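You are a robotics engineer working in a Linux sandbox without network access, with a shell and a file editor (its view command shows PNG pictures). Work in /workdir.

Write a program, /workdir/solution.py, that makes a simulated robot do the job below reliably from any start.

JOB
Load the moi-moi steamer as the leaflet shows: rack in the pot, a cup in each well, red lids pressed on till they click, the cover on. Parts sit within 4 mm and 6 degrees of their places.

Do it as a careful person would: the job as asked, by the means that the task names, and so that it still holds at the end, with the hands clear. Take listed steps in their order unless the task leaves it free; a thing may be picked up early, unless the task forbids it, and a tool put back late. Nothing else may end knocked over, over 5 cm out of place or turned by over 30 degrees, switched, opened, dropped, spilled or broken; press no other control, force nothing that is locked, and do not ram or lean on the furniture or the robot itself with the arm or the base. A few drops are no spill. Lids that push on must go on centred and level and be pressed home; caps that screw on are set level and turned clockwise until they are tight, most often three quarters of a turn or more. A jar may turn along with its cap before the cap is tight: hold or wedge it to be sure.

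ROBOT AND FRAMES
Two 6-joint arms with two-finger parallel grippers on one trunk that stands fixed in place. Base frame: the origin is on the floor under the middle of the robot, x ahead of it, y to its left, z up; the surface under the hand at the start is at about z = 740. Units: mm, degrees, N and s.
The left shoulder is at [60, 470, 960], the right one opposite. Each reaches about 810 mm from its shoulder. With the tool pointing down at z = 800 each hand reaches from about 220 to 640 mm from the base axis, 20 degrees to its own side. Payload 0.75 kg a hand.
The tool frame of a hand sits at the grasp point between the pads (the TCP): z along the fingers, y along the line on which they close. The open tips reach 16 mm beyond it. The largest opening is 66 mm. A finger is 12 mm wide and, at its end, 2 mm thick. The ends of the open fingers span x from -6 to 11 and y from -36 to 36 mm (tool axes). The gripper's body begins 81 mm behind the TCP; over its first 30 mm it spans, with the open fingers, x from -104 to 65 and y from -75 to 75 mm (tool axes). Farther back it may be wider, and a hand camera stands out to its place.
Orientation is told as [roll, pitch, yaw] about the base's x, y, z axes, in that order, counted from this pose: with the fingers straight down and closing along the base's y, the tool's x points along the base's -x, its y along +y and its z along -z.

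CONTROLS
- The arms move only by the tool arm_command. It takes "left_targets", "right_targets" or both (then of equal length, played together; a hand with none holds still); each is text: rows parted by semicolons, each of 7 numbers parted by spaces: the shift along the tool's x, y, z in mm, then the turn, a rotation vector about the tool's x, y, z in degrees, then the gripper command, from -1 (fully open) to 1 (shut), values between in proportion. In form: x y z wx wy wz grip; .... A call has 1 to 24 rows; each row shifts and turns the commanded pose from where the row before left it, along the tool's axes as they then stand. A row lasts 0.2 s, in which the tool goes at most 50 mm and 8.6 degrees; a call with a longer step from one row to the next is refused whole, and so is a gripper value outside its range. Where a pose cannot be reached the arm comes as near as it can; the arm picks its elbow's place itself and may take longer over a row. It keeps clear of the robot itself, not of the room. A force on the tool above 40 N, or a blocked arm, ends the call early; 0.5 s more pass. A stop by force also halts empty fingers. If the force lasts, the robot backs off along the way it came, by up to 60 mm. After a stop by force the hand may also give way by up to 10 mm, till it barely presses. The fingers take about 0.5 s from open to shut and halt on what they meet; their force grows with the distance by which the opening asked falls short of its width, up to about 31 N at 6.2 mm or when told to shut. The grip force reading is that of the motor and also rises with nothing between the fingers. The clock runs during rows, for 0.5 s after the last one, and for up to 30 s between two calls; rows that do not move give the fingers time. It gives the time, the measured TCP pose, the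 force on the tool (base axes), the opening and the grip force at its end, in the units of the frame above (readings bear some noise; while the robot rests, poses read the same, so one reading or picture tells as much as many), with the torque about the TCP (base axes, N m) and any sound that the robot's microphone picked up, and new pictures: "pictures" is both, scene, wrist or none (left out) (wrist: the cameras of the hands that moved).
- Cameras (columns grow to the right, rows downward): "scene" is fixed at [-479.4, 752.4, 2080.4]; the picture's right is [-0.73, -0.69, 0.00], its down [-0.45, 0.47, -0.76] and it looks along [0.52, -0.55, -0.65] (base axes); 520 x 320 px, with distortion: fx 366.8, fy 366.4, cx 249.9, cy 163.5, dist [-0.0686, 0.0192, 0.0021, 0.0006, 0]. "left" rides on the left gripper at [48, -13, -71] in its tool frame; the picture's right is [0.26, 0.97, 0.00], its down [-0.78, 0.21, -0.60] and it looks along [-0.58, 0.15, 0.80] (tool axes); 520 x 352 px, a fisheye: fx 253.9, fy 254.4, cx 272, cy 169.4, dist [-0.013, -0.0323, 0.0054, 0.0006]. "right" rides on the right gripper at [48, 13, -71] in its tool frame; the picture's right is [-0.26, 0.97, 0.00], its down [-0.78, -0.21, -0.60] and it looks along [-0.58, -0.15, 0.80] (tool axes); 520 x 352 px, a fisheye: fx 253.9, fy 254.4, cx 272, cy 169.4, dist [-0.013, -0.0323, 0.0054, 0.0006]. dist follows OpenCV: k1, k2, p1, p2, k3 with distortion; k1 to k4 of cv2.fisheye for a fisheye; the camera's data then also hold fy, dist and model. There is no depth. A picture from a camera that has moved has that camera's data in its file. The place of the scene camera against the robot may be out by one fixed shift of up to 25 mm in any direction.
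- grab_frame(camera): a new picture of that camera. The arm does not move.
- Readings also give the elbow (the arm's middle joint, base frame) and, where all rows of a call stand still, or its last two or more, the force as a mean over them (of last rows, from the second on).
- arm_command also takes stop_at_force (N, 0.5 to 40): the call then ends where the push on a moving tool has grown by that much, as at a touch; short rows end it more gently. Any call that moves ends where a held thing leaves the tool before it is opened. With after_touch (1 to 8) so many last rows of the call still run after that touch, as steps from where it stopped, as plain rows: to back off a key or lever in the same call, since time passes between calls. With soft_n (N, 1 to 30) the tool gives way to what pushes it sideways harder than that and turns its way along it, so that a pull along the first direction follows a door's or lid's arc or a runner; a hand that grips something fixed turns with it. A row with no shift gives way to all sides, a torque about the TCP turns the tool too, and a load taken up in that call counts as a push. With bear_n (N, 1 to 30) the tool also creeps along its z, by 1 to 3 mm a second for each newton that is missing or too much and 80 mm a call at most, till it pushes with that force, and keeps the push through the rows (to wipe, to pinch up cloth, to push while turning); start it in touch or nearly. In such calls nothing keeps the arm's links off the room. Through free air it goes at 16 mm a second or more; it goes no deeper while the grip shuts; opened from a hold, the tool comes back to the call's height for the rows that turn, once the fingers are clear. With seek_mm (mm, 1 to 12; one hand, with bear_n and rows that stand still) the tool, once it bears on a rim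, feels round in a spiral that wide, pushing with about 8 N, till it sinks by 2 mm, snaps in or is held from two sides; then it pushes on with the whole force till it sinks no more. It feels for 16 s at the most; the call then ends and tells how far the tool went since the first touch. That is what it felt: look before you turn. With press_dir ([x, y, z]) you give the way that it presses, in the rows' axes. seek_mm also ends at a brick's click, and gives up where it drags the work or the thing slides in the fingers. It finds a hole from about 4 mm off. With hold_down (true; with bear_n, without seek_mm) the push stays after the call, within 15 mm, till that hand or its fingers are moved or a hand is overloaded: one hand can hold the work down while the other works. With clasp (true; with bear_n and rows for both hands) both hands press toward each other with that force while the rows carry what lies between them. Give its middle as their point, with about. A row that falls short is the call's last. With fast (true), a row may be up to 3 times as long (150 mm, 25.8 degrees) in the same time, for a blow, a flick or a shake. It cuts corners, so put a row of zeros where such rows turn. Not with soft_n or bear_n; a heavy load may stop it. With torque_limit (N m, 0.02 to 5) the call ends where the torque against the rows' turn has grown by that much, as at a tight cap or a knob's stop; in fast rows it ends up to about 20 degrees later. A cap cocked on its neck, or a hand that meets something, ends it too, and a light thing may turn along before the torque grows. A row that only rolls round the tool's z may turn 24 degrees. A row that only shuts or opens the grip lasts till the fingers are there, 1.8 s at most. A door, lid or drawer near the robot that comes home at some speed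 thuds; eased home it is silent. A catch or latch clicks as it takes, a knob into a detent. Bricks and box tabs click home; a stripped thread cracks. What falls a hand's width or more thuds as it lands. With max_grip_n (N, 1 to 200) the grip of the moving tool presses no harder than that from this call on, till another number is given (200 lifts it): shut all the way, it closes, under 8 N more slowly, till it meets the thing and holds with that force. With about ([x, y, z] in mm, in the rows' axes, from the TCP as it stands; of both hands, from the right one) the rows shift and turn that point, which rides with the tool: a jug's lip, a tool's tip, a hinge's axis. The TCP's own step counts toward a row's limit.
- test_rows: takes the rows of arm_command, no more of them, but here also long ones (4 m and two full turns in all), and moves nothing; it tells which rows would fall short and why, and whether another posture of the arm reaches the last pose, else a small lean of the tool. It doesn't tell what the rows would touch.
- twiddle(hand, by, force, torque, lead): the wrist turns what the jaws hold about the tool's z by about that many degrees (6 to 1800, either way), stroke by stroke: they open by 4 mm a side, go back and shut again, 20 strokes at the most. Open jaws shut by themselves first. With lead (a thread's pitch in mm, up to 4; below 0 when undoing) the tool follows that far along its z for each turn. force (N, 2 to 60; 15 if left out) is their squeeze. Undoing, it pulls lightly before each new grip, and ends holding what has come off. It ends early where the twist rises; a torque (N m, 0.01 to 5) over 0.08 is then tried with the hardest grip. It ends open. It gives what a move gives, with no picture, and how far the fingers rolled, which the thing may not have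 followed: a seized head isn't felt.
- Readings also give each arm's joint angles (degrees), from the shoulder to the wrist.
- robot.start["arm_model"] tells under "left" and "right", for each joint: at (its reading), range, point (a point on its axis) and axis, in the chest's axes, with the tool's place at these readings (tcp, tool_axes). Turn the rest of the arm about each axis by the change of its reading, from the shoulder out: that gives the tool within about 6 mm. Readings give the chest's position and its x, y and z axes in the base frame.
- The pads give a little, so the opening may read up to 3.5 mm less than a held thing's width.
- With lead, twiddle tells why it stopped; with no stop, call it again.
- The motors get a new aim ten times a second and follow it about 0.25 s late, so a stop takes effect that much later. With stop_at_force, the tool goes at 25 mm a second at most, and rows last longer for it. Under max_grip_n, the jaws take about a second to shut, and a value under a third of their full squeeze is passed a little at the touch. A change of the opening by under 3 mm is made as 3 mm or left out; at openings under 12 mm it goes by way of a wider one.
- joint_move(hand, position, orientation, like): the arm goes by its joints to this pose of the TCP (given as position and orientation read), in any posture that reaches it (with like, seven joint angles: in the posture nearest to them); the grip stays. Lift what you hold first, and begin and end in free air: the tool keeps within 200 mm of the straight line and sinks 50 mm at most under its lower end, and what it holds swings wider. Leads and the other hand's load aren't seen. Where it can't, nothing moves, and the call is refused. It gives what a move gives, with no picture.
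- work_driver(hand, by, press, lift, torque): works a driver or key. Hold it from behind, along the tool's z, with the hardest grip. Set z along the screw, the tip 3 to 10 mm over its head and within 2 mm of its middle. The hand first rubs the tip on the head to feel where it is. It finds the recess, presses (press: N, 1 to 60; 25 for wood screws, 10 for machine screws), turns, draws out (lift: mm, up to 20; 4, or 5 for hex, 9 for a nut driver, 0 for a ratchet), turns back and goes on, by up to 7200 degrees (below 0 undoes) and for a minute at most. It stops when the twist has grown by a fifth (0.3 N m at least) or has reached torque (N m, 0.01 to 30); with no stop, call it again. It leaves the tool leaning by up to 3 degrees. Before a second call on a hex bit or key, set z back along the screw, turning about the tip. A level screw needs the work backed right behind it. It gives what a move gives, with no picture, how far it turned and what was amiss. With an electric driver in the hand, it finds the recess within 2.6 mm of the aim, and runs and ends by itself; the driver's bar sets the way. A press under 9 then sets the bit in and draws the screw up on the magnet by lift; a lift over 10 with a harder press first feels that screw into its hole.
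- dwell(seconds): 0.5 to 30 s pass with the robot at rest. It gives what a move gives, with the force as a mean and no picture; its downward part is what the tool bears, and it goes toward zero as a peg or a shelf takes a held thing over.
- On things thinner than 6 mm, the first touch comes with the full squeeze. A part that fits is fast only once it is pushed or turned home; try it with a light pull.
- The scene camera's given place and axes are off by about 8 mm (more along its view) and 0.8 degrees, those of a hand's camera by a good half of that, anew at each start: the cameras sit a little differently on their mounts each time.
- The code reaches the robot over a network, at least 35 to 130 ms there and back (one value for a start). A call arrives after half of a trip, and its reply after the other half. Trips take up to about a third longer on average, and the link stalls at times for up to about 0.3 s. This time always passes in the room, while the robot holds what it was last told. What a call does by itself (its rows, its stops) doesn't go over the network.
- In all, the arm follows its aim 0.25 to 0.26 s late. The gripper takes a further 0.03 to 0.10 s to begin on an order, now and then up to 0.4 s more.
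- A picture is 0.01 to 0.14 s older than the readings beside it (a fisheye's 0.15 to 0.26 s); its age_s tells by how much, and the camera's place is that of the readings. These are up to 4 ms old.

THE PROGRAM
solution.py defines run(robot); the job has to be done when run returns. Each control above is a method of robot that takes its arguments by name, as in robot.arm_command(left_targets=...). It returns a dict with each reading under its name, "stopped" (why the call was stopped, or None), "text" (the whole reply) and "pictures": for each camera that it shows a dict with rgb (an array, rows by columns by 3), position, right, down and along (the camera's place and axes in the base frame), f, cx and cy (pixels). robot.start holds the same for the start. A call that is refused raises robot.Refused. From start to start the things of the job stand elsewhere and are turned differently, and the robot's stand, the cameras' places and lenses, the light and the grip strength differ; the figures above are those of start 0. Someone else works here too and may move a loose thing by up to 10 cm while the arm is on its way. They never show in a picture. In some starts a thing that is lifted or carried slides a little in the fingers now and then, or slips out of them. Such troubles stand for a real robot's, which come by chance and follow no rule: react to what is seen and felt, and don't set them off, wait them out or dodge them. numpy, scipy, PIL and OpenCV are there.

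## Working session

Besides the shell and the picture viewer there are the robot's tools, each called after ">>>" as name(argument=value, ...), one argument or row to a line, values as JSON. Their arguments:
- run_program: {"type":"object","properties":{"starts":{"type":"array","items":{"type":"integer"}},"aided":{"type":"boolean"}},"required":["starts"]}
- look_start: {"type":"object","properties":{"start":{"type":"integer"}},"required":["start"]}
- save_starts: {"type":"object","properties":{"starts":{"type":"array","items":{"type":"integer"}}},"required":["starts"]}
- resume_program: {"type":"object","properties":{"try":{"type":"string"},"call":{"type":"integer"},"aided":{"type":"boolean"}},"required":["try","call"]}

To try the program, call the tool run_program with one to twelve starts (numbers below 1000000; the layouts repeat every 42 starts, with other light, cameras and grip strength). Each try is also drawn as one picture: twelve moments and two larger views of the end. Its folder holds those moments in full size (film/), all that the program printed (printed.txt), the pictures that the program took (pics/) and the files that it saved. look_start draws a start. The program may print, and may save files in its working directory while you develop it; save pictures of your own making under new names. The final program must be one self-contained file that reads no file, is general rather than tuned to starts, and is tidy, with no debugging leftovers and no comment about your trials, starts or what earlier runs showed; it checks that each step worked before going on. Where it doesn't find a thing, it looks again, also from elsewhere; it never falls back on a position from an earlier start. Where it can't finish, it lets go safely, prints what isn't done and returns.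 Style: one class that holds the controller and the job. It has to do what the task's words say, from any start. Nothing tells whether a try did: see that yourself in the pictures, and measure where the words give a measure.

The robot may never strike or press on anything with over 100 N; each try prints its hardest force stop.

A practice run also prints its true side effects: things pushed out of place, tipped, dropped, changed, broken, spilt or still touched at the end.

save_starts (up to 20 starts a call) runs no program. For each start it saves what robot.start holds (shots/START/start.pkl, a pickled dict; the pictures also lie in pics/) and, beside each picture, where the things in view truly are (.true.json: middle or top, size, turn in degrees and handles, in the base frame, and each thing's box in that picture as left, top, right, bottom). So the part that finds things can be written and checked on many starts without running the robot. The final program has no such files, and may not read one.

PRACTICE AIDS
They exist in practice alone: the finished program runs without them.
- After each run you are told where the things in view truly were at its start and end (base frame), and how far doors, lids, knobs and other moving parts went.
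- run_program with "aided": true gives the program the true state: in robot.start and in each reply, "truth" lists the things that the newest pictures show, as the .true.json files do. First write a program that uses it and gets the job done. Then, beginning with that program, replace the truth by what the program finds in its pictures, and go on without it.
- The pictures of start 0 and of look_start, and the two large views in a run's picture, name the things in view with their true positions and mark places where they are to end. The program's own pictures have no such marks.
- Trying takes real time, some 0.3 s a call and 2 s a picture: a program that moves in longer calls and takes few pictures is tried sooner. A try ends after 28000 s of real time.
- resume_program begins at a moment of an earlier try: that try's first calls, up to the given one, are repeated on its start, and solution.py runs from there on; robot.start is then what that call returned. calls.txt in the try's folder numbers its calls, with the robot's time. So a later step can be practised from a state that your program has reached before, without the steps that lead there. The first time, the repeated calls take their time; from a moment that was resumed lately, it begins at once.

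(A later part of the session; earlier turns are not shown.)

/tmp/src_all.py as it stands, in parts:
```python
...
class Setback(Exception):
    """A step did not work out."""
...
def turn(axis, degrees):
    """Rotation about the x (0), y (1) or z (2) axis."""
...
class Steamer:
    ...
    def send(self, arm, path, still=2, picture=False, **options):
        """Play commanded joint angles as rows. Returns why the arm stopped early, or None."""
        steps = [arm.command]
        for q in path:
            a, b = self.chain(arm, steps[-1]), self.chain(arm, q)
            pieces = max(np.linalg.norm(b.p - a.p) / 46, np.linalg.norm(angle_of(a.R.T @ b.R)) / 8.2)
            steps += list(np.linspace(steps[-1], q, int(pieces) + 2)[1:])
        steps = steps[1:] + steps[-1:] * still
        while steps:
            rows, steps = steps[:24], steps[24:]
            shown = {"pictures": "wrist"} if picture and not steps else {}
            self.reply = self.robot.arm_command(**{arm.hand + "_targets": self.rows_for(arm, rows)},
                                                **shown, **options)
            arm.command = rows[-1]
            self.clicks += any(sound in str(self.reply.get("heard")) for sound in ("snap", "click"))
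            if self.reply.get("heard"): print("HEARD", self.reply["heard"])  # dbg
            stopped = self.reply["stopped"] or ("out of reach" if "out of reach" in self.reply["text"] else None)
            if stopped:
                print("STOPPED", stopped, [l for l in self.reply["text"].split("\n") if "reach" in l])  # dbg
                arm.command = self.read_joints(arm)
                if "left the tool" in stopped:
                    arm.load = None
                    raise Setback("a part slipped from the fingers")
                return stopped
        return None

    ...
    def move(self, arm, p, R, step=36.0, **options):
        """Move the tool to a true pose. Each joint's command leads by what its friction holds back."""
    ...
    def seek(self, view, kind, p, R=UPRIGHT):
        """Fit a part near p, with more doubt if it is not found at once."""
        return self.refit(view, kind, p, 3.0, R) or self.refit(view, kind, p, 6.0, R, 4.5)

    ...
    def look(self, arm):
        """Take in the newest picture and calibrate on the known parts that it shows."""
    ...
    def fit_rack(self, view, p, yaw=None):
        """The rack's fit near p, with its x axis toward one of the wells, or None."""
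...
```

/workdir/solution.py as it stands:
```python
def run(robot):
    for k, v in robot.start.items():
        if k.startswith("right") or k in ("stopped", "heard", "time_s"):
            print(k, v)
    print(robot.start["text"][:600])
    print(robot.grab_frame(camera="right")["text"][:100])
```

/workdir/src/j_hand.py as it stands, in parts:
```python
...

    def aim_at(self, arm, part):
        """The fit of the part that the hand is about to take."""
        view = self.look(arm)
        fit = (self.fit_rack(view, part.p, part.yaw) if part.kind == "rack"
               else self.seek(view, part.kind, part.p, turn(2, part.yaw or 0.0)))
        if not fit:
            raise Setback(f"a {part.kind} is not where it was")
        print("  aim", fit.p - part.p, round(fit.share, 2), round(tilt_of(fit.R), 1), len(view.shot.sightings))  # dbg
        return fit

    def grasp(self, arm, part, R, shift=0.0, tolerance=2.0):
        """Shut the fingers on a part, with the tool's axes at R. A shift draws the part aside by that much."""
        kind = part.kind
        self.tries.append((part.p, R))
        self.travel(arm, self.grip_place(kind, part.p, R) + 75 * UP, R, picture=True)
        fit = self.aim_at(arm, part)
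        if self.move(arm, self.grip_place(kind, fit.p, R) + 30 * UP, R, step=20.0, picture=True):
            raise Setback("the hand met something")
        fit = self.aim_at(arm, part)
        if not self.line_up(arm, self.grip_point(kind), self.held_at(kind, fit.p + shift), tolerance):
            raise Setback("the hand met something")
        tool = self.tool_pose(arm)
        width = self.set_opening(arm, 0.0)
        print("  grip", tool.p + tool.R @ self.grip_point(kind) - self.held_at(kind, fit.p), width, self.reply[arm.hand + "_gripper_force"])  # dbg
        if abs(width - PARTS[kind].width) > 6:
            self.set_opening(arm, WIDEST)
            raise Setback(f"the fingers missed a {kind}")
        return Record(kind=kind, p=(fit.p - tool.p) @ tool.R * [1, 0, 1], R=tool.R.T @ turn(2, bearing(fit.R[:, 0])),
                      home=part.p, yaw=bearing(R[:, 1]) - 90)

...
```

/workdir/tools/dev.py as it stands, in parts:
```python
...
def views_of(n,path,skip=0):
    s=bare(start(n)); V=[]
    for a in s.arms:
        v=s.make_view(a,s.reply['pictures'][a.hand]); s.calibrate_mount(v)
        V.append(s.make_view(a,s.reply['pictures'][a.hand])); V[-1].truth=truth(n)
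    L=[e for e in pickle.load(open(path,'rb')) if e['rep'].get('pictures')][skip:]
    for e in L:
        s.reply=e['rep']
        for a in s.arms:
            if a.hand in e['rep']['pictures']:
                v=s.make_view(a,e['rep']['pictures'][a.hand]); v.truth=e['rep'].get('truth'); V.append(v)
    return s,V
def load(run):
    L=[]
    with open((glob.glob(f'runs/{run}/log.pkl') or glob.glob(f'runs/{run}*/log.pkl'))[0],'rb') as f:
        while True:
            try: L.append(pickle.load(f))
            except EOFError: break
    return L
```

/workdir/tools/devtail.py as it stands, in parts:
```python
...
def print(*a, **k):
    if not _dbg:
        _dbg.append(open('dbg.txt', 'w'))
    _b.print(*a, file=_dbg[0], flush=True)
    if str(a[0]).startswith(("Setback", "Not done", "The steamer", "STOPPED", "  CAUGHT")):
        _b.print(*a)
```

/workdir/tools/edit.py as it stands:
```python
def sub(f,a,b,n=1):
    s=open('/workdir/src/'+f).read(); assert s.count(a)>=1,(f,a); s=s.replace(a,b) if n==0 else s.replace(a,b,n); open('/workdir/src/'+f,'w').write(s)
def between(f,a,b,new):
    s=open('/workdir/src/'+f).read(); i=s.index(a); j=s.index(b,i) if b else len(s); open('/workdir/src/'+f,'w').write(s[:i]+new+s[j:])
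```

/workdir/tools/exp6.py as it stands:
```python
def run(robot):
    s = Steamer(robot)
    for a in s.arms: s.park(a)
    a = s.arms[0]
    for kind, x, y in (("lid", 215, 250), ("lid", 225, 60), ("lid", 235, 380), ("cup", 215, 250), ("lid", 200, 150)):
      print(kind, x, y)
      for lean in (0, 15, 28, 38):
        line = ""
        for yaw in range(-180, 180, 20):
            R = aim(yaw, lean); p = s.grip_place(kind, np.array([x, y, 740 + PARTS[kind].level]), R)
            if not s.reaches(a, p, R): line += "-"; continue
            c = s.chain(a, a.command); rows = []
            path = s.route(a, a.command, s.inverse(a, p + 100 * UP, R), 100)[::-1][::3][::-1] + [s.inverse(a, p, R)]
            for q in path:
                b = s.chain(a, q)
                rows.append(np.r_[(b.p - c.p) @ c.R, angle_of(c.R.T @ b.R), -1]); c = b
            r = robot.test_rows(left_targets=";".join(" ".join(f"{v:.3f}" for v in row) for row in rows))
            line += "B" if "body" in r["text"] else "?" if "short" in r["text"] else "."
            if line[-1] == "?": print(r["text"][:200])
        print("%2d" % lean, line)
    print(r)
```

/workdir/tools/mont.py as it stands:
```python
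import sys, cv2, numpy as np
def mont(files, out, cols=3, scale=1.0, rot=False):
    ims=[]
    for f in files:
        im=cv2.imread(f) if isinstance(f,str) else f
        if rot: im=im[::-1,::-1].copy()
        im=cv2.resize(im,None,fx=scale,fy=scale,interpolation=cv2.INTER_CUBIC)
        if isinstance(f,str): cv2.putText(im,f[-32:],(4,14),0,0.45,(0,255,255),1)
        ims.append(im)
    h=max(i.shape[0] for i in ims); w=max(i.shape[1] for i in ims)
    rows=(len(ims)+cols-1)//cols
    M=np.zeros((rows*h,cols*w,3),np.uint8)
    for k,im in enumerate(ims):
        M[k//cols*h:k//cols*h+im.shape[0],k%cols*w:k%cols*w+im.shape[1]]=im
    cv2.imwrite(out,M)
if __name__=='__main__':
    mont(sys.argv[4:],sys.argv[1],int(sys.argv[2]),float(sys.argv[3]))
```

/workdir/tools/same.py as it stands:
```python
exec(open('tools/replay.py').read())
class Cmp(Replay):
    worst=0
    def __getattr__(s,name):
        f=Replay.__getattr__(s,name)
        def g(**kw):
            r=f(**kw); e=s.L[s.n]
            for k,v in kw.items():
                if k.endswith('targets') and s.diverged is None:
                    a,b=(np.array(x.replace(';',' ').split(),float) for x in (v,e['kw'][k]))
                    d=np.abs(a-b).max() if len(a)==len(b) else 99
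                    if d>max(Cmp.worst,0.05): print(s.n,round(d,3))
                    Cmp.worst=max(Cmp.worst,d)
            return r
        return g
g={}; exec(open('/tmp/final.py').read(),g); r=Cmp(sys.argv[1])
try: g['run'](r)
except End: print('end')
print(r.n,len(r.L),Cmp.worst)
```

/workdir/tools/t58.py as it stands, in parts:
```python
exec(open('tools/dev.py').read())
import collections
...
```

>>> resume_program(
  try="037_start40",
  call=137,
)

```text
start 40: the program ran to its end; ended at 161 s after 1 calls; force stops 0; side effects: none; picture: runs/042_start40/film.png
truly, at the start (base frame, mm): steamer pot middle [534.0, 139.0, 790.0], turned 3.0 degrees; steamer rack middle [767.0, 509.0, 782.0], turned -15.0 degrees; moi-moi cup middle [332.0, 194.0, 765.0], turned 157.0 degrees; moi-moi cup middle [511.0, 392.0, 765.0], turned -22.0 degrees; moi-moi cup middle [265.0, 576.0, 765.0], turned -174.0 degrees; moi-moi cup middle [376.0, 533.0, 765.0], turned -13.0 degrees; moi-moi cup middle [551.0, 540.0, 765.0], turned -58.0 degrees; steamer cover middle [577.0, -128.0, 760.0], turned -92.0 degrees; red cup lid middle [414.0, -28.0, 746.0], turned 178.0 degrees; red cup lid middle [235.0, -140.0, 746.0], turned 13.0 degrees; red cup lid middle [218.0, 43.0, 746.0], turned -5.0 degrees; red cup lid middle [431.0, -353.0, 746.0], turned 66.0 degrees; red cup lid middle [600.0, -405.0, 746.0], turned -97.0 degrees
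truly, at the end (base frame, mm): steamer pot middle [534.0, 139.0, 790.0], turned 3.0 degrees; steamer rack middle [767.0, 509.0, 782.0], turned -15.0 degrees; moi-moi cup middle [303.0, 233.0, 765.0], turned 157.0 degrees; moi-moi cup middle [511.0, 392.0, 765.0], turned -22.0 degrees; moi-moi cup middle [265.0, 576.0, 765.0], turned -174.0 degrees; moi-moi cup middle [376.0, 533.0, 765.0], turned -13.0 degrees; moi-moi cup middle [551.0, 540.0, 765.0], turned -58.0 degrees; steamer cover middle [577.0, -128.0, 760.0], turned -92.0 degrees; red cup lid middle [390.0, -204.0, 746.0], turned 167.0 degrees; red cup lid middle [235.0, -140.0, 746.0], turned 13.0 degrees; red cup lid middle [218.0, 43.0, 746.0], turned -5.0 degrees; red cup lid middle [431.0, -353.0, 746.0], turned 66.0 degrees; red cup lid middle [600.0, -405.0, 746.0], turned -97.0 degrees
stopped None
time_s 161.3
right_position [236.1, -147.4, 779.6]
right_orientation [2.6, -13.1, 108.6]
right_ft_force [0.7, 1.4, 3.1]
right_moment [-0.08, 0.05, -0.05]
right_grip_width 66.0
right_gripper_force 0.1
right_joint angles [54.8, 22.1, 0.0, 121.5, 22.7, 32.8, -73.0]
right_elbow [157.0, -333.1, 1216.1]
right hand out of reach, approached as far as the arm can row 2 (row 2: the arm would meet the robot's body; short by 3.0 mm and 0.0 degrees)
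right joints allow a turn about the tool's z of [30.0, 0.0]
time_s: 161.3
left_position: [340.0, 487.1, 1004.8]
left_orientation: [-4.1, -1.5, -0.3]
left_ft_force: [1.5, 0.1, -0.7]
left_moment: [0.0, 0.01, -0.04]
left_grip_width: 66.0
left_gripper_force: 0.0
left_joint angles: [-6.5, -14.4, 0.0, 116.2, 4.4, 77.3, -7.9]
left_elbow: [43.0, 468.1, 1265.2]
right_position: [236.1, -147.4, 779.6]
right_orientation: [2.6, -13.1, 108.6]
right_ft_force: [0.7, 1.4, 3.1]
right_moment: [-0.08, 0.05, -0.05]
right_grip_width: 66.0
right_gripper_force: 0.1
right_joint angles: [54.8, 22.1, 0.0, 121.5, 22.7, 32.8, -73.0]
right_elbow: [157.0, -333.1, 1216.1]
right hand 
taken
```

```bash
cd /workdir && cat > tools/t66.py <<'E'
exec(open('tools/dev.py').read())
import os
rows=[]
for d in sorted(glob.glob('runs/02[57]*')+glob.glob('runs/03[269]*')):
    if not os.path.exists(d+'/log.pkl'): continue
    L=load(os.path.basename(d)); last=0
    for i,e in enumerate(L):
        if e['name']!='arm_command': continue
        h='left' if 'left_targets' in e['kw'] else 'right'
        t=np.array(e['kw'][h+'_targets'].replace(';',' ').split(),float).reshape(-1,7)
        if 'pictures' in e['kw']: last=i
        if t[0,6]>0.99 and np.abs(t[:,:6]).max()<1e-3 and L[i-1]['rep'].get(h+'_grip_width',0)>60 and i-last>2 and e['rep'][h+'_position'][2]<800:
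            q=L[i-1]['rep'][h+'_joint angles']
            rows.append((q[5],abs(q[4]),i-last-1,max(np.linalg.norm(x['rep'][h+'_ft_force']) for x in L[last+1:i])))
rows=np.array(rows); print(len(rows))
for a,b in ((0,18),(18,22),(22,28),(28,35),(35,45),(45,60),(60,130)):
    m=(rows[:,0]>=a)&(rows[:,0]<b)
    if m.any(): print(a,b,m.sum(),'retried',np.mean(rows[m,2]>7).round(2),'mean calls',rows[m,2].mean().round(1),'force>10',np.mean(rows[m,3]>10).round(2))
E
python3 tools/t66.py
```

```text
751
0 18 215 retried 0.23 mean calls 5.6 force>10 0.01
18 22 87 retried 0.13 mean calls 5.0 force>10 0.03
22 28 109 retried 0.16 mean calls 4.9 force>10 0.0
28 35 106 retried 0.25 mean calls 5.8 force>10 0.04
35 45 116 retried 0.17 mean calls 5.3 force>10 0.09
45 60 101 retried 0.19 mean calls 5.6 force>10 0.39
60 130 17 retried 0.0 mean calls 3.8 force>10 0.65
```

```bash
cd /workdir && python3 - <<'E'
exec(open('tools/edit.py').read())
between('j_hand.py','    def aim_at(self, arm, part):','        if not fit:\n            raise Setback(f"a {part.kind} is not where','''    def aim_at(self, arm, part, roughly=False):
        """The fit of the part that the hand is about to take. Only a rough one may leave the rack's turn open."""
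        view = self.look(arm)
        fit = self.fit_rack(view, part.p, part.yaw) if part.kind == "rack" else None
        if not fit and (roughly or part.kind != "rack"):
            fit = self.seek(view, part.kind, part.p, turn(2, part.yaw or 0.0))
''')
sub('j_hand.py','''R, picture=True)
        fit = self.aim_at(arm, part)
        if self.move(''','''R, picture=True)
        fit = self.aim_at(arm, part, roughly=True)
        if self.move(''')
E
sed -n 1,26p src/j_hand.py; bash tools/final.sh; python3 tools/same.py 039_start167 | tail -4
```

```text
    # ------------------------------------------------------------------ handling

    def aim_at(self, arm, part, roughly=False):
        """The fit of the part that the hand is about to take. Only a rough one may leave the rack's turn open."""
        view = self.look(arm)
        fit = self.fit_rack(view, part.p, part.yaw) if part.kind == "rack" else None
        if not fit and (roughly or part.kind != "rack"):
            fit = self.seek(view, part.kind, part.p, turn(2, part.yaw or 0.0))
        if not fit:
            raise Setback(f"a {part.kind} is not where it was")
        print("  aim", fit.p - part.p, round(fit.share, 2), round(tilt_of(fit.R), 1), len(view.shot.sightings))  # dbg
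        return fit

    def grasp(self, arm, part, R, shift=0.0, tolerance=2.0):
        """Shut the fingers on a part, with the tool's axes at R. A shift draws the part aside by that much."""
        kind = part.kind
        self.tries.append((part.p, R))
        self.travel(arm, self.grip_place(kind, part.p, R) + 75 * UP, R, picture=True)
        fit = self.aim_at(arm, part, roughly=True)
        if self.move(arm, self.grip_place(kind, fit.p, R) + 30 * UP, R, step=20.0, picture=True):
            raise Setback("the hand met something")
        fit = self.aim_at(arm, part)
        if not self.line_up(arm, self.grip_point(kind), self.held_at(kind, fit.p + shift), tolerance):
            raise Setback("the hand met something")
        tool = self.tool_pose(arm)
unused def run
unused def __init__
1625 lines
The steamer is loaded.
585 586 0.00010000000000331966
```

```bash
cd /workdir && cp /tmp/final.py solution.py && cp /tmp/final.py tools/final_v2.py && python3 -m py_compile solution.py && diff tools/final_v1.py solution.py; python3 -c "print([n%42 for n in (3023,3022,3036,3057,3050,3028,3045,3024,3031,3040,3054,3063)])"
```

```text
60c60
< LEANS = (0, 8, 15, 22, 28, 33, 38, 43)
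---
> LEANS = (0, 8, 15, 22, 28, 33, 38, 43, 48, 53)
1240,1241c1240,1241
<     def aim_at(self, arm, part):
<         """The fit of the part that the hand is about to take."""
---
>     def aim_at(self, arm, part, roughly=False):
>         """The fit of the part that the hand is about to take. Only a rough one may leave the rack's turn open."""
1243,1244c1243,1245
<         fit = (self.fit_rack(view, part.p, part.yaw) if part.kind == "rack"
<                else self.seek(view, part.kind, part.p, turn(2, part.yaw or 0.0)))
---
>         fit = self.fit_rack(view, part.p, part.yaw) if part.kind == "rack" else None
>         if not fit and (roughly or part.kind != "rack"):
>             fit = self.seek(view, part.kind, part.p, turn(2, part.yaw or 0.0))
1254c1255
<         fit = self.aim_at(arm, part)
---
>         fit = self.aim_at(arm, part, roughly=True)
[41, 40, 12, 33, 26, 4, 21, 0, 7, 16, 30, 39]
```

>>> run_program(
  starts=[3023,3022,3036,3057,3050,3028,3045,3024,3031,3040,3054,3063],
)

```text
start 3023: the program ran to its end; ended at 1018 s after 636 calls; force stops 0; side effects: none; picture: runs/043_start3023/film.png
truly, at the start (base frame, mm): steamer pot middle [594.0, 75.0, 790.0], turned -2.0 degrees; steamer rack middle [791.0, 383.0, 782.0], turned 0.0 degrees; moi-moi cup middle [269.0, 144.0, 765.0], turned 31.0 degrees; moi-moi cup middle [594.0, 450.0, 765.0], turned 93.0 degrees; moi-moi cup middle [458.0, 265.0, 765.0], turned -152.0 degrees; moi-moi cup middle [546.0, 348.0, 765.0], turned -82.0 degrees; moi-moi cup middle [332.0, 298.0, 765.0], turned -178.0 degrees; steamer cover middle [645.0, -210.0, 760.0], turned -90.0 degrees; red cup lid middle [372.0, 15.0, 746.0], turned -121.0 degrees; red cup lid middle [438.0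, -351.0, 746.0], turned -38.0 degrees; red cup lid middle [394.0, -91.0, 746.0], turned -99.0 degrees; red cup lid middle [441.0, -217.0, 746.0], turned 67.0 degrees; red cup lid middle [564.0, -404.0, 746.0], turned 179.0 degrees
truly, at the end (base frame, mm): steamer pot middle [318.0, -19.0, 790.0], turned 1.0 degrees; steamer rack middle [318.0, -20.0, 787.0], turned -1.0 degrees; moi-moi cup middle [280.0, -72.0, 785.0], turned -36.0 degrees; moi-moi cup middle [355.0, -74.0, 785.0], turned -176.0 degrees; moi-moi cup middle [321.0, 44.0, 785.0], turned 19.0 degrees; moi-moi cup middle [380.0, -2.0, 785.0], turned -135.0 degrees; steamer cover middle [319.0, -18.0, 853.0], turned -50.0 degrees; red cup lid middle [380.0, -2.0, 808.0], turned 1.0 degrees; red cup lid middle [321.0, 44.0, 808.0], turned 7.0 degrees; red cup lid middle [280.0, -72.0, 808.0], turned 38.0 degrees; red cup lid middle [355.0, -74.0, 808.0], turned -6.0 degrees; red cup lid middle [256.0, 0.0, 808.0], turned -45.0 degrees
Setback: a lid is not where it was
The steamer is loaded.

start 3022: the program ran to its end; ended at 991 s after 754 calls; force stops 0; side effects: none; picture: runs/043_start3022/film.png
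truly, at the start (base frame, mm): steamer pot middle [534.0, 139.0, 790.0], turned 3.0 degrees; steamer rack middle [767.0, 509.0, 782.0], turned -15.0 degrees; moi-moi cup middle [332.0, 194.0, 765.0], turned 157.0 degrees; moi-moi cup middle [511.0, 392.0, 765.0], turned -22.0 degrees; moi-moi cup middle [265.0, 576.0, 765.0], turned -174.0 degrees; moi-moi cup middle [376.0, 533.0, 765.0], turned -13.0 degrees; moi-moi cup middle [551.0, 540.0, 765.0], turned -58.0 degrees; steamer cover middle [577.0, -128.0, 760.0], turned -92.0 degrees; red cup lid middle [414.0, -28.0, 746.0], turned 178.0 degrees; red cup lid middle [235.0, -140.0, 746.0], turned 13.0 degrees; red cup lid middle [218.0, 43.0, 746.0], turned -5.0 degrees; red cup lid middle [431.0, -353.0, 746.0], turned 66.0 degrees; red cup lid middle [600.0, -405.0, 746.0], turned -97.0 degrees
truly, at the end (base frame, mm): steamer pot middle [329.0, -7.0, 790.0], turned 1.0 degrees; steamer rack middle [329.0, -6.0, 787.0], turned -71.0 degrees; moi-moi cup middle [292.0, -60.0, 785.0], turned 69.0 degrees; moi-moi cup middle [367.0, -58.0, 785.0], turned -64.0 degrees; moi-moi cup middle [389.0, 15.0, 785.0], turned -1.0 degrees; steamer cover middle [331.0, -6.0, 853.0], turned -72.0 degrees; red cup lid middle [367.0, -58.0, 808.0], turned 112.0 degrees; red cup lid middle [292.0, -60.0, 808.0], turned 115.0 degrees; red cup lid middle [389.0, 15.0, 808.0], turned 155.0 degrees; red cup lid middle [328.0, 59.0, 808.0], turned 122.0 degrees; red cup lid middle [268.0, 13.0, 808.0], turned 40.0 degrees
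The steamer is loaded.

start 3036: the program ran to its end; ended at 1001 s after 586 calls; force stops 0; side effects: none; picture: runs/043_start3036/film.png
truly, at the start (base frame, mm): steamer pot middle [600.0, -50.0, 790.0], turned 0.0 degrees; steamer rack middle [766.0, 354.0, 782.0], turned -9.0 degrees; moi-moi cup middle [422.0, 271.0, 765.0], turned -147.0 degrees; moi-moi cup middle [342.0, -31.0, 765.0], turned 178.0 degrees; moi-moi cup middle [602.0, 264.0, 765.0], turned 6.0 degrees; moi-moi cup middle [490.0, 137.0, 765.0], turned 54.0 degrees; moi-moi cup middle [313.0, 104.0, 765.0], turned 90.0 degrees; steamer cover middle [617.0, -317.0, 760.0], turned -93.0 degrees; red cup lid middle [667.0, 154.0, 746.0], turned 133.0 degrees; red cup lid middle [361.0, -233.0, 746.0], turned -129.0 degrees; red cup lid middle [417.0, -442.0, 746.0], turned 86.0 degrees; red cup lid middle [667.0, -512.0, 746.0], turned -177.0 degrees; red cup lid middle [450.0, -209.0, 746.0], turned 3.0 degrees
truly, at the end (base frame, mm): steamer pot middle [319.0, -7.0, 790.0], turned -11.0 degrees; steamer rack middle [320.0, -9.0, 787.0], turned -83.0 degrees; moi-moi cup middle [333.0, 55.0, 785.0], turned -41.0 degrees; moi-moi cup middle [273.0, -52.0, 785.0], turned -18.0 degrees; moi-moi cup middle [385.0, -1.0, 785.0], turned 83.0 degrees; moi-moi cup middle [347.0, -69.0, 785.0], turned 85.0 degrees; steamer cover middle [320.0, -8.0, 853.0], turned -53.0 degrees; red cup lid middle [265.0, 21.0, 808.0], turned -38.0 degrees; red cup lid middle [273.0, -52.0, 808.0], turned 42.0 degrees; red cup lid middle [385.0, -1.0, 808.0], turned 106.0 degrees; red cup lid middle [333.0, 55.0, 808.0], turned -113.0 degrees; red cup lid middle [347.0, -69.0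, 808.0], turned -79.0 degrees
Setback: a cup is not where it was
The steamer is loaded.

start 3057: the program ran to its end; ended at 987 s after 562 calls; force stops 0; side effects: none; picture: runs/043_start3057/film.png
truly, at the start (base frame, mm): steamer pot middle [612.0, -83.0, 790.0], turned 0.0 degrees; steamer rack middle [640.0, 155.0, 782.0], turned -90.0 degrees; moi-moi cup middle [378.0, 289.0, 765.0], turned -26.0 degrees; moi-moi cup middle [371.0, -62.0, 765.0], turned -21.0 degrees; moi-moi cup middle [505.0, 352.0, 765.0], turned -33.0 degrees; moi-moi cup middle [758.0, 326.0, 765.0], turned 157.0 degrees; moi-moi cup middle [596.0, 399.0, 765.0], turned 12.0 degrees; steamer cover middle [629.0, -359.0, 760.0], turned -92.0 degrees; red cup lid middle [420.0, -332.0, 746.0], turned 88.0 degrees; red cup lid middle [302.0, -379.0, 746.0], turned 18.0 degrees; red cup lid middle [670.0, -545.0, 746.0], turned -75.0 degrees; red cup lid middle [345.0, -226.0, 746.0], turned -109.0 degrees; red cup lid middle [424.0, -506.0, 746.0], turned 107.0 degrees
truly, at the end (base frame, mm): steamer pot middle [335.0, 15.0, 790.0], turned 3.0 degrees; steamer rack middle [337.0, 15.0, 787.0], turned -141.0 degrees; moi-moi cup middle [378.0, -35.0, 785.0], turned -47.0 degrees; moi-moi cup middle [301.0, -39.0, 785.0], turned 147.0 degrees; moi-moi cup middle [275.0, 31.0, 785.0], turned -49.0 degrees; moi-moi cup middle [398.0, 38.0, 785.0], turned 36.0 degrees; steamer cover middle [336.0, 16.0, 853.0], turned -42.0 degrees; red cup lid middle [378.0, -35.0, 808.0], turned 29.0 degrees; red cup lid middle [398.0, 38.0, 808.0], turned 80.0 degrees; red cup lid middle [275.0, 31.0, 808.0], turned 80.0 degrees; red cup lid middle [301.0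, -39.0, 808.0], turned 111.0 degrees; red cup lid middle [335.0, 80.0, 808.0], turned -164.0 degrees
Setback: a cup is not where it was
Setback: a part slipped from the fingers
The steamer is loaded.

start 3050: the program ran to its end; ended at 946 s after 565 calls; force stops 0; side effects: none; picture: runs/043_start3050/film.png
truly, at the start (base frame, mm): steamer pot middle [609.0, 41.0, 790.0], turned 0.0 degrees; steamer rack middle [589.0, 281.0, 782.0], turned 1.0 degrees; moi-moi cup middle [369.0, 389.0, 765.0], turned -152.0 degrees; moi-moi cup middle [335.0, 193.0, 765.0], turned 76.0 degrees; moi-moi cup middle [773.0, 459.0, 765.0], turned 175.0 degrees; moi-moi cup middle [475.0, 447.0, 765.0], turned -104.0 degrees; moi-moi cup middle [456.0, 539.0, 765.0], turned -158.0 degrees; steamer cover middle [645.0, -210.0, 760.0], turned -90.0 degrees; red cup lid middle [369.0, -117.0, 746.0], turned 46.0 degrees; red cup lid middle [452.0, -210.0, 746.0], turned -98.0 degrees; red cup lid middle [369.0, 11.0, 746.0], turned -78.0 degrees; red cup lid middle [419.0, -472.0, 746.0], turned 52.0 degrees; red cup lid middle [624.0, -460.0, 746.0], turned -10.0 degrees
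truly, at the end (base frame, mm): steamer pot middle [325.0, -14.0, 790.0], turned 4.0 degrees; steamer rack middle [326.0, -12.0, 787.0], turned -67.0 degrees; moi-moi cup middle [370.0, -60.0, 785.0], turned 163.0 degrees; moi-moi cup middle [294.0, -67.0, 785.0], turned 44.0 degrees; moi-moi cup middle [386.0, 14.0, 785.0], turned -92.0 degrees; steamer cover middle [327.0, -12.0, 853.0], turned -51.0 degrees; red cup lid middle [386.0, 14.0, 808.0], turned 34.0 degrees; red cup lid middle [370.0, -60.0, 808.0], turned -161.0 degrees; red cup lid middle [294.0, -67.0, 808.0], turned 44.0 degrees; red cup lid middle [320.0, 52.0, 808.0], turned 110.0 degrees; red cup lid middle [264.0, 2.0, 808.0], turned 137.0 degrees
Setback: a part slipped from the fingers
The steamer is loaded.

start 3028: the program ran to its end; ended at 898 s after 571 calls; force stops 0; side effects: none; picture: runs/043_start3028/film.png
truly, at the start (base frame, mm): steamer pot middle [555.0, -3.0, 790.0], turned -4.0 degrees; steamer rack middle [593.0, 301.0, 782.0], turned -91.0 degrees; moi-moi cup middle [305.0, 2.0, 765.0], turned -124.0 degrees; moi-moi cup middle [327.0, 366.0, 765.0], turned -97.0 degrees; moi-moi cup middle [343.0, 234.0, 765.0], turned 44.0 degrees; moi-moi cup middle [490.0, 490.0, 765.0], turned 126.0 degrees; moi-moi cup middle [749.0, 494.0, 765.0], turned 16.0 degrees; steamer cover middle [544.0, -288.0, 760.0], turned -89.0 degrees; red cup lid middle [318.0, -104.0, 746.0], turned -83.0 degrees; red cup lid middle [317.0, -214.0, 746.0], turned -95.0 degrees; red cup lid middle [217.0, -200.0, 746.0], turned 115.0 degrees; red cup lid middle [309.0, -402.0, 746.0], turned 163.0 degrees; red cup lid middle [740.0, -434.0, 746.0], turned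 118.0 degrees
truly, at the end (base frame, mm): steamer pot middle [315.0, -14.0, 790.0], turned 3.0 degrees; steamer rack middle [316.0, -15.0, 787.0], turned -142.0 degrees; moi-moi cup middle [356.0, -65.0, 785.0], turned -112.0 degrees; moi-moi cup middle [376.0, 7.0, 785.0], turned -37.0 degrees; moi-moi cup middle [280.0, -70.0, 785.0], turned -42.0 degrees; steamer cover middle [317.0, -15.0, 853.0], turned -49.0 degrees; red cup lid middle [376.0, 7.0, 808.0], turned -96.0 degrees; red cup lid middle [356.0, -65.0, 808.0], turned 169.0 degrees; red cup lid middle [280.0, -70.0, 808.0], turned -175.0 degrees; red cup lid middle [314.0, 49.0, 808.0], turned -170.0 degrees; red cup lid middle [254.0, 3.0, 808.0], turned -114.0 degrees
The steamer is loaded.

start 3045: the program ran to its end; ended at 949 s after 607 calls; force stops 0; side effects: none; picture: runs/043_start3045/film.png
truly, at the start (base frame, mm): steamer pot middle [564.0, 141.0, 790.0], turned 0.0 degrees; steamer rack middle [597.0, 397.0, 782.0], turned -89.0 degrees; moi-moi cup middle [343.0, 270.0, 765.0], turned 12.0 degrees; moi-moi cup middle [266.0, 360.0, 765.0], turned 106.0 degrees; moi-moi cup middle [381.0, 395.0, 765.0], turned 143.0 degrees; moi-moi cup middle [463.0, 578.0, 765.0], turned -20.0 degrees; moi-moi cup middle [559.0, 564.0, 765.0], turned 14.0 degrees; steamer cover middle [569.0, -121.0, 760.0], turned -91.0 degrees; red cup lid middle [307.0, 175.0, 746.0], turned -118.0 degrees; red cup lid middle [344.0, 81.0, 746.0], turned -44.0 degrees; red cup lid middle [720.0, -330.0, 746.0], turned -42.0 degrees; red cup lid middle [360.0, -116.0, 746.0], turned 50.0 degrees; red cup lid middle [520.0, -393.0, 746.0], turned -62.0 degrees
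truly, at the end (base frame, mm): steamer pot middle [325.0, 2.0, 790.0], turned 6.0 degrees; steamer rack middle [327.0, 1.0, 787.0], turned -138.0 degrees; moi-moi cup middle [296.0, -56.0, 785.0], turned -77.0 degrees; moi-moi cup middle [370.0, -47.0, 785.0], turned 111.0 degrees; moi-moi cup middle [385.0, 28.0, 785.0], turned 174.0 degrees; steamer cover middle [325.0, 1.0, 853.0], turned -61.0 degrees; red cup lid middle [385.0, 28.0, 808.0], turned -99.0 degrees; red cup lid middle [296.0, -56.0, 808.0], turned 158.0 degrees; red cup lid middle [263.0, 15.0, 808.0], turned 105.0 degrees; red cup lid middle [370.0, -47.0, 808.0], turned -10.0 degrees; red cup lid middle [319.0, 65.0, 808.0], turned 5.0 degrees
The steamer is loaded.

start 3024: the program ran to its end; ended at 943 s after 627 calls; force stops 0; side effects: none; picture: runs/043_start3024/film.png
truly, at the start (base frame, mm): steamer pot middle [540.0, 114.0, 790.0], turned 4.0 degrees; steamer rack middle [590.0, 355.0, 782.0], turned -90.0 degrees; moi-moi cup middle [275.0, 116.0, 765.0], turned -120.0 degrees; moi-moi cup middle [556.0, 527.0, 765.0], turned -143.0 degrees; moi-moi cup middle [444.0, 356.0, 765.0], turned 86.0 degrees; moi-moi cup middle [747.0, 474.0, 765.0], turned 74.0 degrees; moi-moi cup middle [418.0, 475.0, 765.0], turned -103.0 degrees; steamer cover middle [595.0, -160.0, 760.0], turned -90.0 degrees; red cup lid middle [432.0, -62.0, 746.0], turned -89.0 degrees; red cup lid middle [325.0, -32.0, 746.0], turned 121.0 degrees; red cup lid middle [360.0, -244.0, 746.0], turned -108.0 degrees; red cup lid middle [644.0, -375.0, 746.0], turned 33.0 degrees; red cup lid middle [436.0, -413.0, 746.0], turned 103.0 degrees
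truly, at the end (base frame, mm): steamer pot middle [318.0, 4.0, 790.0], turned 5.0 degrees; steamer rack middle [319.0, 3.0, 787.0], turned -140.0 degrees; moi-moi cup middle [285.0, -51.0, 785.0], turned 179.0 degrees; moi-moi cup middle [360.0, -47.0, 785.0], turned 56.0 degrees; moi-moi cup middle [380.0, 27.0, 785.0], turned -81.0 degrees; steamer cover middle [319.0, 5.0, 853.0], turned -60.0 degrees; red cup lid middle [360.0, -47.0, 808.0], turned 83.0 degrees; red cup lid middle [285.0, -51.0, 808.0], turned -40.0 degrees; red cup lid middle [380.0, 27.0, 808.0], turned -110.0 degrees; red cup lid middle [257.0, 20.0, 808.0], turned 174.0 degrees; red cup lid middle [316.0, 68.0, 808.0], turned 171.0 degrees
The steamer is loaded.

start 3031: the program ran to its end; ended at 921 s after 570 calls; force stops 0; side effects: none; picture: runs/043_start3031/film.png
truly, at the start (base frame, mm): steamer pot middle [554.0, 62.0, 790.0], turned -2.0 degrees; steamer rack middle [547.0, 329.0, 782.0], turned -88.0 degrees; moi-moi cup middle [349.0, 70.0, 765.0], turned -82.0 degrees; moi-moi cup middle [388.0, 265.0, 765.0], turned -52.0 degrees; moi-moi cup middle [380.0, 399.0, 765.0], turned -151.0 degrees; moi-moi cup middle [451.0, 579.0, 765.0], turned 88.0 degrees; moi-moi cup middle [605.0, 508.0, 765.0], turned 10.0 degrees; steamer cover middle [568.0, -213.0, 760.0], turned -89.0 degrees; red cup lid middle [305.0, -17.0, 746.0], turned -31.0 degrees; red cup lid middle [308.0, -153.0, 746.0], turned -140.0 degrees; red cup lid middle [313.0, -251.0, 746.0], turned -41.0 degrees; red cup lid middle [339.0, -403.0, 746.0], turned 151.0 degrees; red cup lid middle [702.0, -414.0, 746.0], turned 147.0 degrees
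truly, at the end (base frame, mm): steamer pot middle [330.0, -4.0, 790.0], turned -2.0 degrees; steamer rack middle [331.0, -6.0, 787.0], turned -146.0 degrees; moi-moi cup middle [291.0, -58.0, 785.0], turned 69.0 degrees; moi-moi cup middle [367.0, -60.0, 785.0], turned -71.0 degrees; moi-moi cup middle [392.0, 13.0, 785.0], turned -131.0 degrees; steamer cover middle [331.0, -4.0, 853.0], turned -59.0 degrees; red cup lid middle [392.0, 13.0, 808.0], turned -47.0 degrees; red cup lid middle [367.0, -60.0, 808.0], turned 158.0 degrees; red cup lid middle [291.0, -58.0, 808.0], turned 136.0 degrees; red cup lid middle [332.0, 57.0, 808.0], turned 176.0 degrees; red cup lid middle [269.0, 16.0, 808.0], turned -77.0 degrees
The steamer is loaded.

start 3040: the program ran to its end; ended at 976 s after 746 calls; force stops 0; side effects: none; picture: runs/043_start3040/film.png
truly, at the start (base frame, mm): steamer pot middle [561.0, 72.0, 790.0], turned -1.0 degrees; steamer rack middle [590.0, 305.0, 782.0], turned -90.0 degrees; moi-moi cup middle [364.0, 263.0, 765.0], turned 159.0 degrees; moi-moi cup middle [429.0, 347.0, 765.0], turned -80.0 degrees; moi-moi cup middle [389.0, 476.0, 765.0], turned -83.0 degrees; moi-moi cup middle [660.0, 506.0, 765.0], turned 150.0 degrees; moi-moi cup middle [531.0, 551.0, 765.0], turned 64.0 degrees; steamer cover middle [567.0, -215.0, 760.0], turned -84.0 degrees; red cup lid middle [344.0, 134.0, 746.0], turned -66.0 degrees; red cup lid middle [237.0, -106.0, 746.0], turned -105.0 degrees; red cup lid middle [386.0, -222.0, 746.0], turned 55.0 degrees; red cup lid middle [377.0, -410.0, 746.0], turned 36.0 degrees; red cup lid middle [672.0, -396.0, 746.0], turned -80.0 degrees
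truly, at the end (base frame, mm): steamer pot middle [325.0, -12.0, 790.0], turned 2.0 degrees; steamer rack middle [327.0, -11.0, 787.0], turned -142.0 degrees; moi-moi cup middle [290.0, -65.0, 785.0], turned 65.0 degrees; moi-moi cup middle [367.0, -63.0, 785.0], turned -111.0 degrees; moi-moi cup middle [388.0, 9.0, 785.0], turned -63.0 degrees; moi-moi cup middle [325.0, 54.0, 785.0], turned 146.0 degrees; steamer cover middle [326.0, -13.0, 853.0], turned -55.0 degrees; red cup lid middle [388.0, 9.0, 808.0], turned 44.0 degrees; red cup lid middle [290.0, -65.0, 808.0], turned 41.0 degrees; red cup lid middle [367.0, -63.0, 808.0], turned -23.0 degrees; red cup lid middle [325.0, 54.0, 808.0], turned 112.0 degrees; red cup lid middle [264.0, 6.0, 808.0], turned 54.0 degrees
Setback: a lid is not where it was
The steamer is loaded.

start 3054: the program ran to its end; ended at 932 s after 606 calls; force stops 0; side effects: none; picture: runs/043_start3054/film.png
truly, at the start (base frame, mm): steamer pot middle [560.0, 63.0, 790.0], turned 1.0 degrees; steamer rack middle [580.0, 310.0, 782.0], turned -84.0 degrees; moi-moi cup middle [246.0, 191.0, 765.0], turned 123.0 degrees; moi-moi cup middle [372.0, 247.0, 765.0], turned -72.0 degrees; moi-moi cup middle [279.0, 306.0, 765.0], turned 22.0 degrees; moi-moi cup middle [324.0, 450.0, 765.0], turned -166.0 degrees; moi-moi cup middle [479.0, 550.0, 765.0], turned 165.0 degrees; steamer cover middle [553.0, -215.0, 760.0], turned -109.0 degrees; red cup lid middle [355.0, 137.0, 746.0], turned 8.0 degrees; red cup lid middle [229.0, -171.0, 746.0], turned 18.0 degrees; red cup lid middle [362.0, -293.0, 746.0], turned 3.0 degrees; red cup lid middle [265.0, -85.0, 746.0], turned -14.0 degrees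; red cup lid middle [536.0, -455.0, 746.0], turned 44.0 degrees
truly, at the end (base frame, mm): steamer pot middle [336.0, -8.0, 790.0], turned -2.0 degrees; steamer rack middle [336.0, -9.0, 787.0], turned -145.0 degrees; moi-moi cup middle [297.0, -62.0, 785.0], turned 86.0 degrees; moi-moi cup middle [373.0, -63.0, 785.0], turned -94.0 degrees; moi-moi cup middle [397.0, 9.0, 785.0], turned 99.0 degrees; moi-moi cup middle [337.0, 55.0, 785.0], turned -96.0 degrees; steamer cover middle [335.0, -6.0, 853.0], turned -25.0 degrees; red cup lid middle [337.0, 55.0, 808.0], turned -28.0 degrees; red cup lid middle [297.0, -62.0, 808.0], turned 100.0 degrees; red cup lid middle [397.0, 9.0, 808.0], turned -13.0 degrees; red cup lid middle [373.0, -63.0, 808.0], turned -137.0 degrees; red cup lid middle [274.0, 13.0, 808.0], turned -170.0 degrees
Setback: a part slipped from the fingers
The steamer is loaded.

start 3063: the program ran to its end; ended at 873 s after 544 calls; force stops 0; side effects: none; picture: runs/043_start3063/film.png
truly, at the start (base frame, mm): steamer pot middle [560.0, 52.0, 790.0], turned 2.0 degrees; steamer rack middle [578.0, 315.0, 782.0], turned -83.0 degrees; moi-moi cup middle [342.0, -37.0, 765.0], turned 16.0 degrees; moi-moi cup middle [250.0, 392.0, 765.0], turned 142.0 degrees; moi-moi cup middle [251.0, 220.0, 765.0], turned -84.0 degrees; moi-moi cup middle [488.0, 501.0, 765.0], turned -130.0 degrees; moi-moi cup middle [665.0, 545.0, 765.0], turned -65.0 degrees; steamer cover middle [581.0, -234.0, 760.0], turned -92.0 degrees; red cup lid middle [401.0, 286.0, 746.0], turned -180.0 degrees; red cup lid middle [279.0, -147.0, 746.0], turned 34.0 degrees; red cup lid middle [264.0, -247.0, 746.0], turned -44.0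 degrees; red cup lid middle [389.0, -452.0, 746.0], turned 1.0 degrees; red cup lid middle [719.0, -417.0, 746.0], turned 174.0 degrees
truly, at the end (base frame, mm): steamer pot middle [327.0, 8.0, 790.0], turned -7.0 degrees; steamer rack middle [328.0, 7.0, 787.0], turned -152.0 degrees; moi-moi cup middle [282.0, -41.0, 785.0], turned 174.0 degrees; moi-moi cup middle [391.0, 18.0, 785.0], turned -147.0 degrees; moi-moi cup middle [360.0, -50.0, 785.0], turned -95.0 degrees; steamer cover middle [326.0, 10.0, 853.0], turned -54.0 degrees; red cup lid middle [391.0, 18.0, 808.0], turned -151.0 degrees; red cup lid middle [360.0, -50.0, 808.0], turned -67.0 degrees; red cup lid middle [282.0, -41.0, 808.0], turned 91.0 degrees; red cup lid middle [337.0, 70.0, 808.0], turned 84.0 degrees; red cup lid middle [271.0, 34.0, 808.0], turned -60.0 degrees
The steamer is loaded.
```

```bash
cd /workdir && python3 - <<'E'
import numpy as np
# pot x,y,yaw | rack x,y,yaw | cover x,y | lids (true end positions as reported)
R={3023:((318,-19,1),(318,-20,-1),(319,-18),[(380,-2),(321,44),(280,-72),(355,-74),(256,0)]),
3022:((329,-7,1),(329,-6,-71),(331,-6),[(367,-58),(292,-60),(389,15),(328,59),(268,13)]),
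3036:((319,-7,-11),(320,-9,-83),(320,-8),[(265,21),(273,-52),(385,-1),(333,55),(347,-69)]),
3057:((335,15,3),(337,15,-141),(336,16),[(378,-35),(398,38),(275,31),(301,-39),(335,80)]),
3050:((325,-14,4),(326,-12,-67),(327,-12),[(386,14),(370,-60),(294,-67),(320,52),(264,2)]),
3028:((315,-14,3),(316,-15,-142),(317,-15),[(376,7),(356,-65),(280,-70),(314,49),(254,3)]),
3045:((325,2,6),(327,1,-138),(325,1),[(385,28),(296,-56),(263,15),(370,-47),(319,65)]),
3024:((318,4,5),(319,3,-140),(319,5),[(360,-47),(285,-51),(380,27),(257,20),(316,68)]),
3031:((330,-4,-2),(331,-6,-146),(331,-4),[(392,13),(367,-60),(291,-58),(332,57),(269,16)]),
3040:((325,-12,2),(327,-11,-142),(326,-13),[(388,9),(290,-65),(367,-63),(325,54),(264,6)]),
3054:((336,-8,-2),(336,-9,-145),(335,-6),[(337,55),(297,-62),(397,9),(373,-63),(274,13)]),
3063:((327,8,-7),(328,7,-152),(326,10),[(391,18),(360,-50),(282,-41),(337,70),(271,34)])}
for n,(p,r,c,l) in R.items():
    a=np.radians(r[2]+18+72*np.arange(5)); w=np.c_[r[0]+64*np.cos(a),r[1]+64*np.sin(a)]
    d=max(np.linalg.norm(w-x,axis=1).min() for x in l)
    print(n,'rack %.1f mm, %d deg | cover %.1f mm | worst cup/lid from its well %.1f mm'%(np.hypot(r[0]-p[0],r[1]-p[1]),(r[2]-p[2]+36)%72-36,np.hypot(c[0]-p[0],c[1]-p[1]),d))
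import glob,os,json,cv2
ims=[]
for n in (3057,3050,3054):
    out=[]
    for f in glob.glob(f'runs/043_start{n}/pics/*.json'):
        b=os.path.basename(f)
        if 'scene' in b or 'true' in b: continue
        out.append((int(b.split('_')[0]),f[:-4]+'png',json.load(open(f))['position']))
    out.sort()
    starts=[i for i in range(16,len(out)-2) if 'left' in out[i][1] and out[i][2][2]>1100 and out[i][2][0]<330 and out[i+1][2][2]>1080 and out[i+1][2][0]>400]
    i=starts[-1]; print(n,[(o[0],np.round(o[2]).tolist()) for o in out[i-2:i+1]])
    ims.append(np.hstack([cv2.resize(cv2.imread(out[j][1]),None,fx=.75,fy=.75) for j in (i-1,i,i+(4 if 'left' in out[i-1][1] else 7))]))
cv2.imwrite('/tmp/slips.png',np.vstack(ims))
E
cmp solution.py runs/043_start3063/solution.py && echo "solution.py is the file that ran"
```

```text
3023 rack 1.0 mm, -2 deg | cover 1.4 mm | worst cup/lid from its well 1.9 mm
3022 rack 1.0 mm, 0 deg | cover 2.2 mm | worst cup/lid from its well 1.6 mm
3036 rack 2.2 mm, 0 deg | cover 1.4 mm | worst cup/lid from its well 2.0 mm
3057 rack 2.0 mm, 0 deg | cover 1.4 mm | worst cup/lid from its well 1.7 mm
3050 rack 2.2 mm, 1 deg | cover 2.8 mm | worst cup/lid from its well 2.0 mm
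3028 rack 1.4 mm, -1 deg | cover 2.2 mm | worst cup/lid from its well 2.0 mm
3045 rack 2.2 mm, 0 deg | cover 1.0 mm | worst cup/lid from its well 1.9 mm
3024 rack 1.4 mm, -1 deg | cover 1.4 mm | worst cup/lid from its well 1.9 mm
3031 rack 2.2 mm, 0 deg | cover 1.0 mm | worst cup/lid from its well 1.9 mm
3040 rack 2.2 mm, 0 deg | cover 1.4 mm | worst cup/lid from its well 2.1 mm
3054 rack 1.0 mm, 1 deg | cover 2.2 mm | worst cup/lid from its well 1.9 mm
3063 rack 1.4 mm, -1 deg | cover 2.2 mm | worst cup/lid from its well 2.5 mm
3057 [(224, [413.0, 424.0, 878.0]), (230, [413.0, 426.0, 877.0]), (233, [249.0, 414.0, 1139.0])]
3050 [(178, [276.0, 225.0, 878.0]), (184, [279.0, 226.0, 882.0]), (188, [273.0, 320.0, 1140.0])]
3054 [(585, [488.0, -238.0, 867.0]), (592, [489.0, -236.0, 863.0]), (596, [270.0, 321.0, 1130.0])]
solution.py is the file that ran
```

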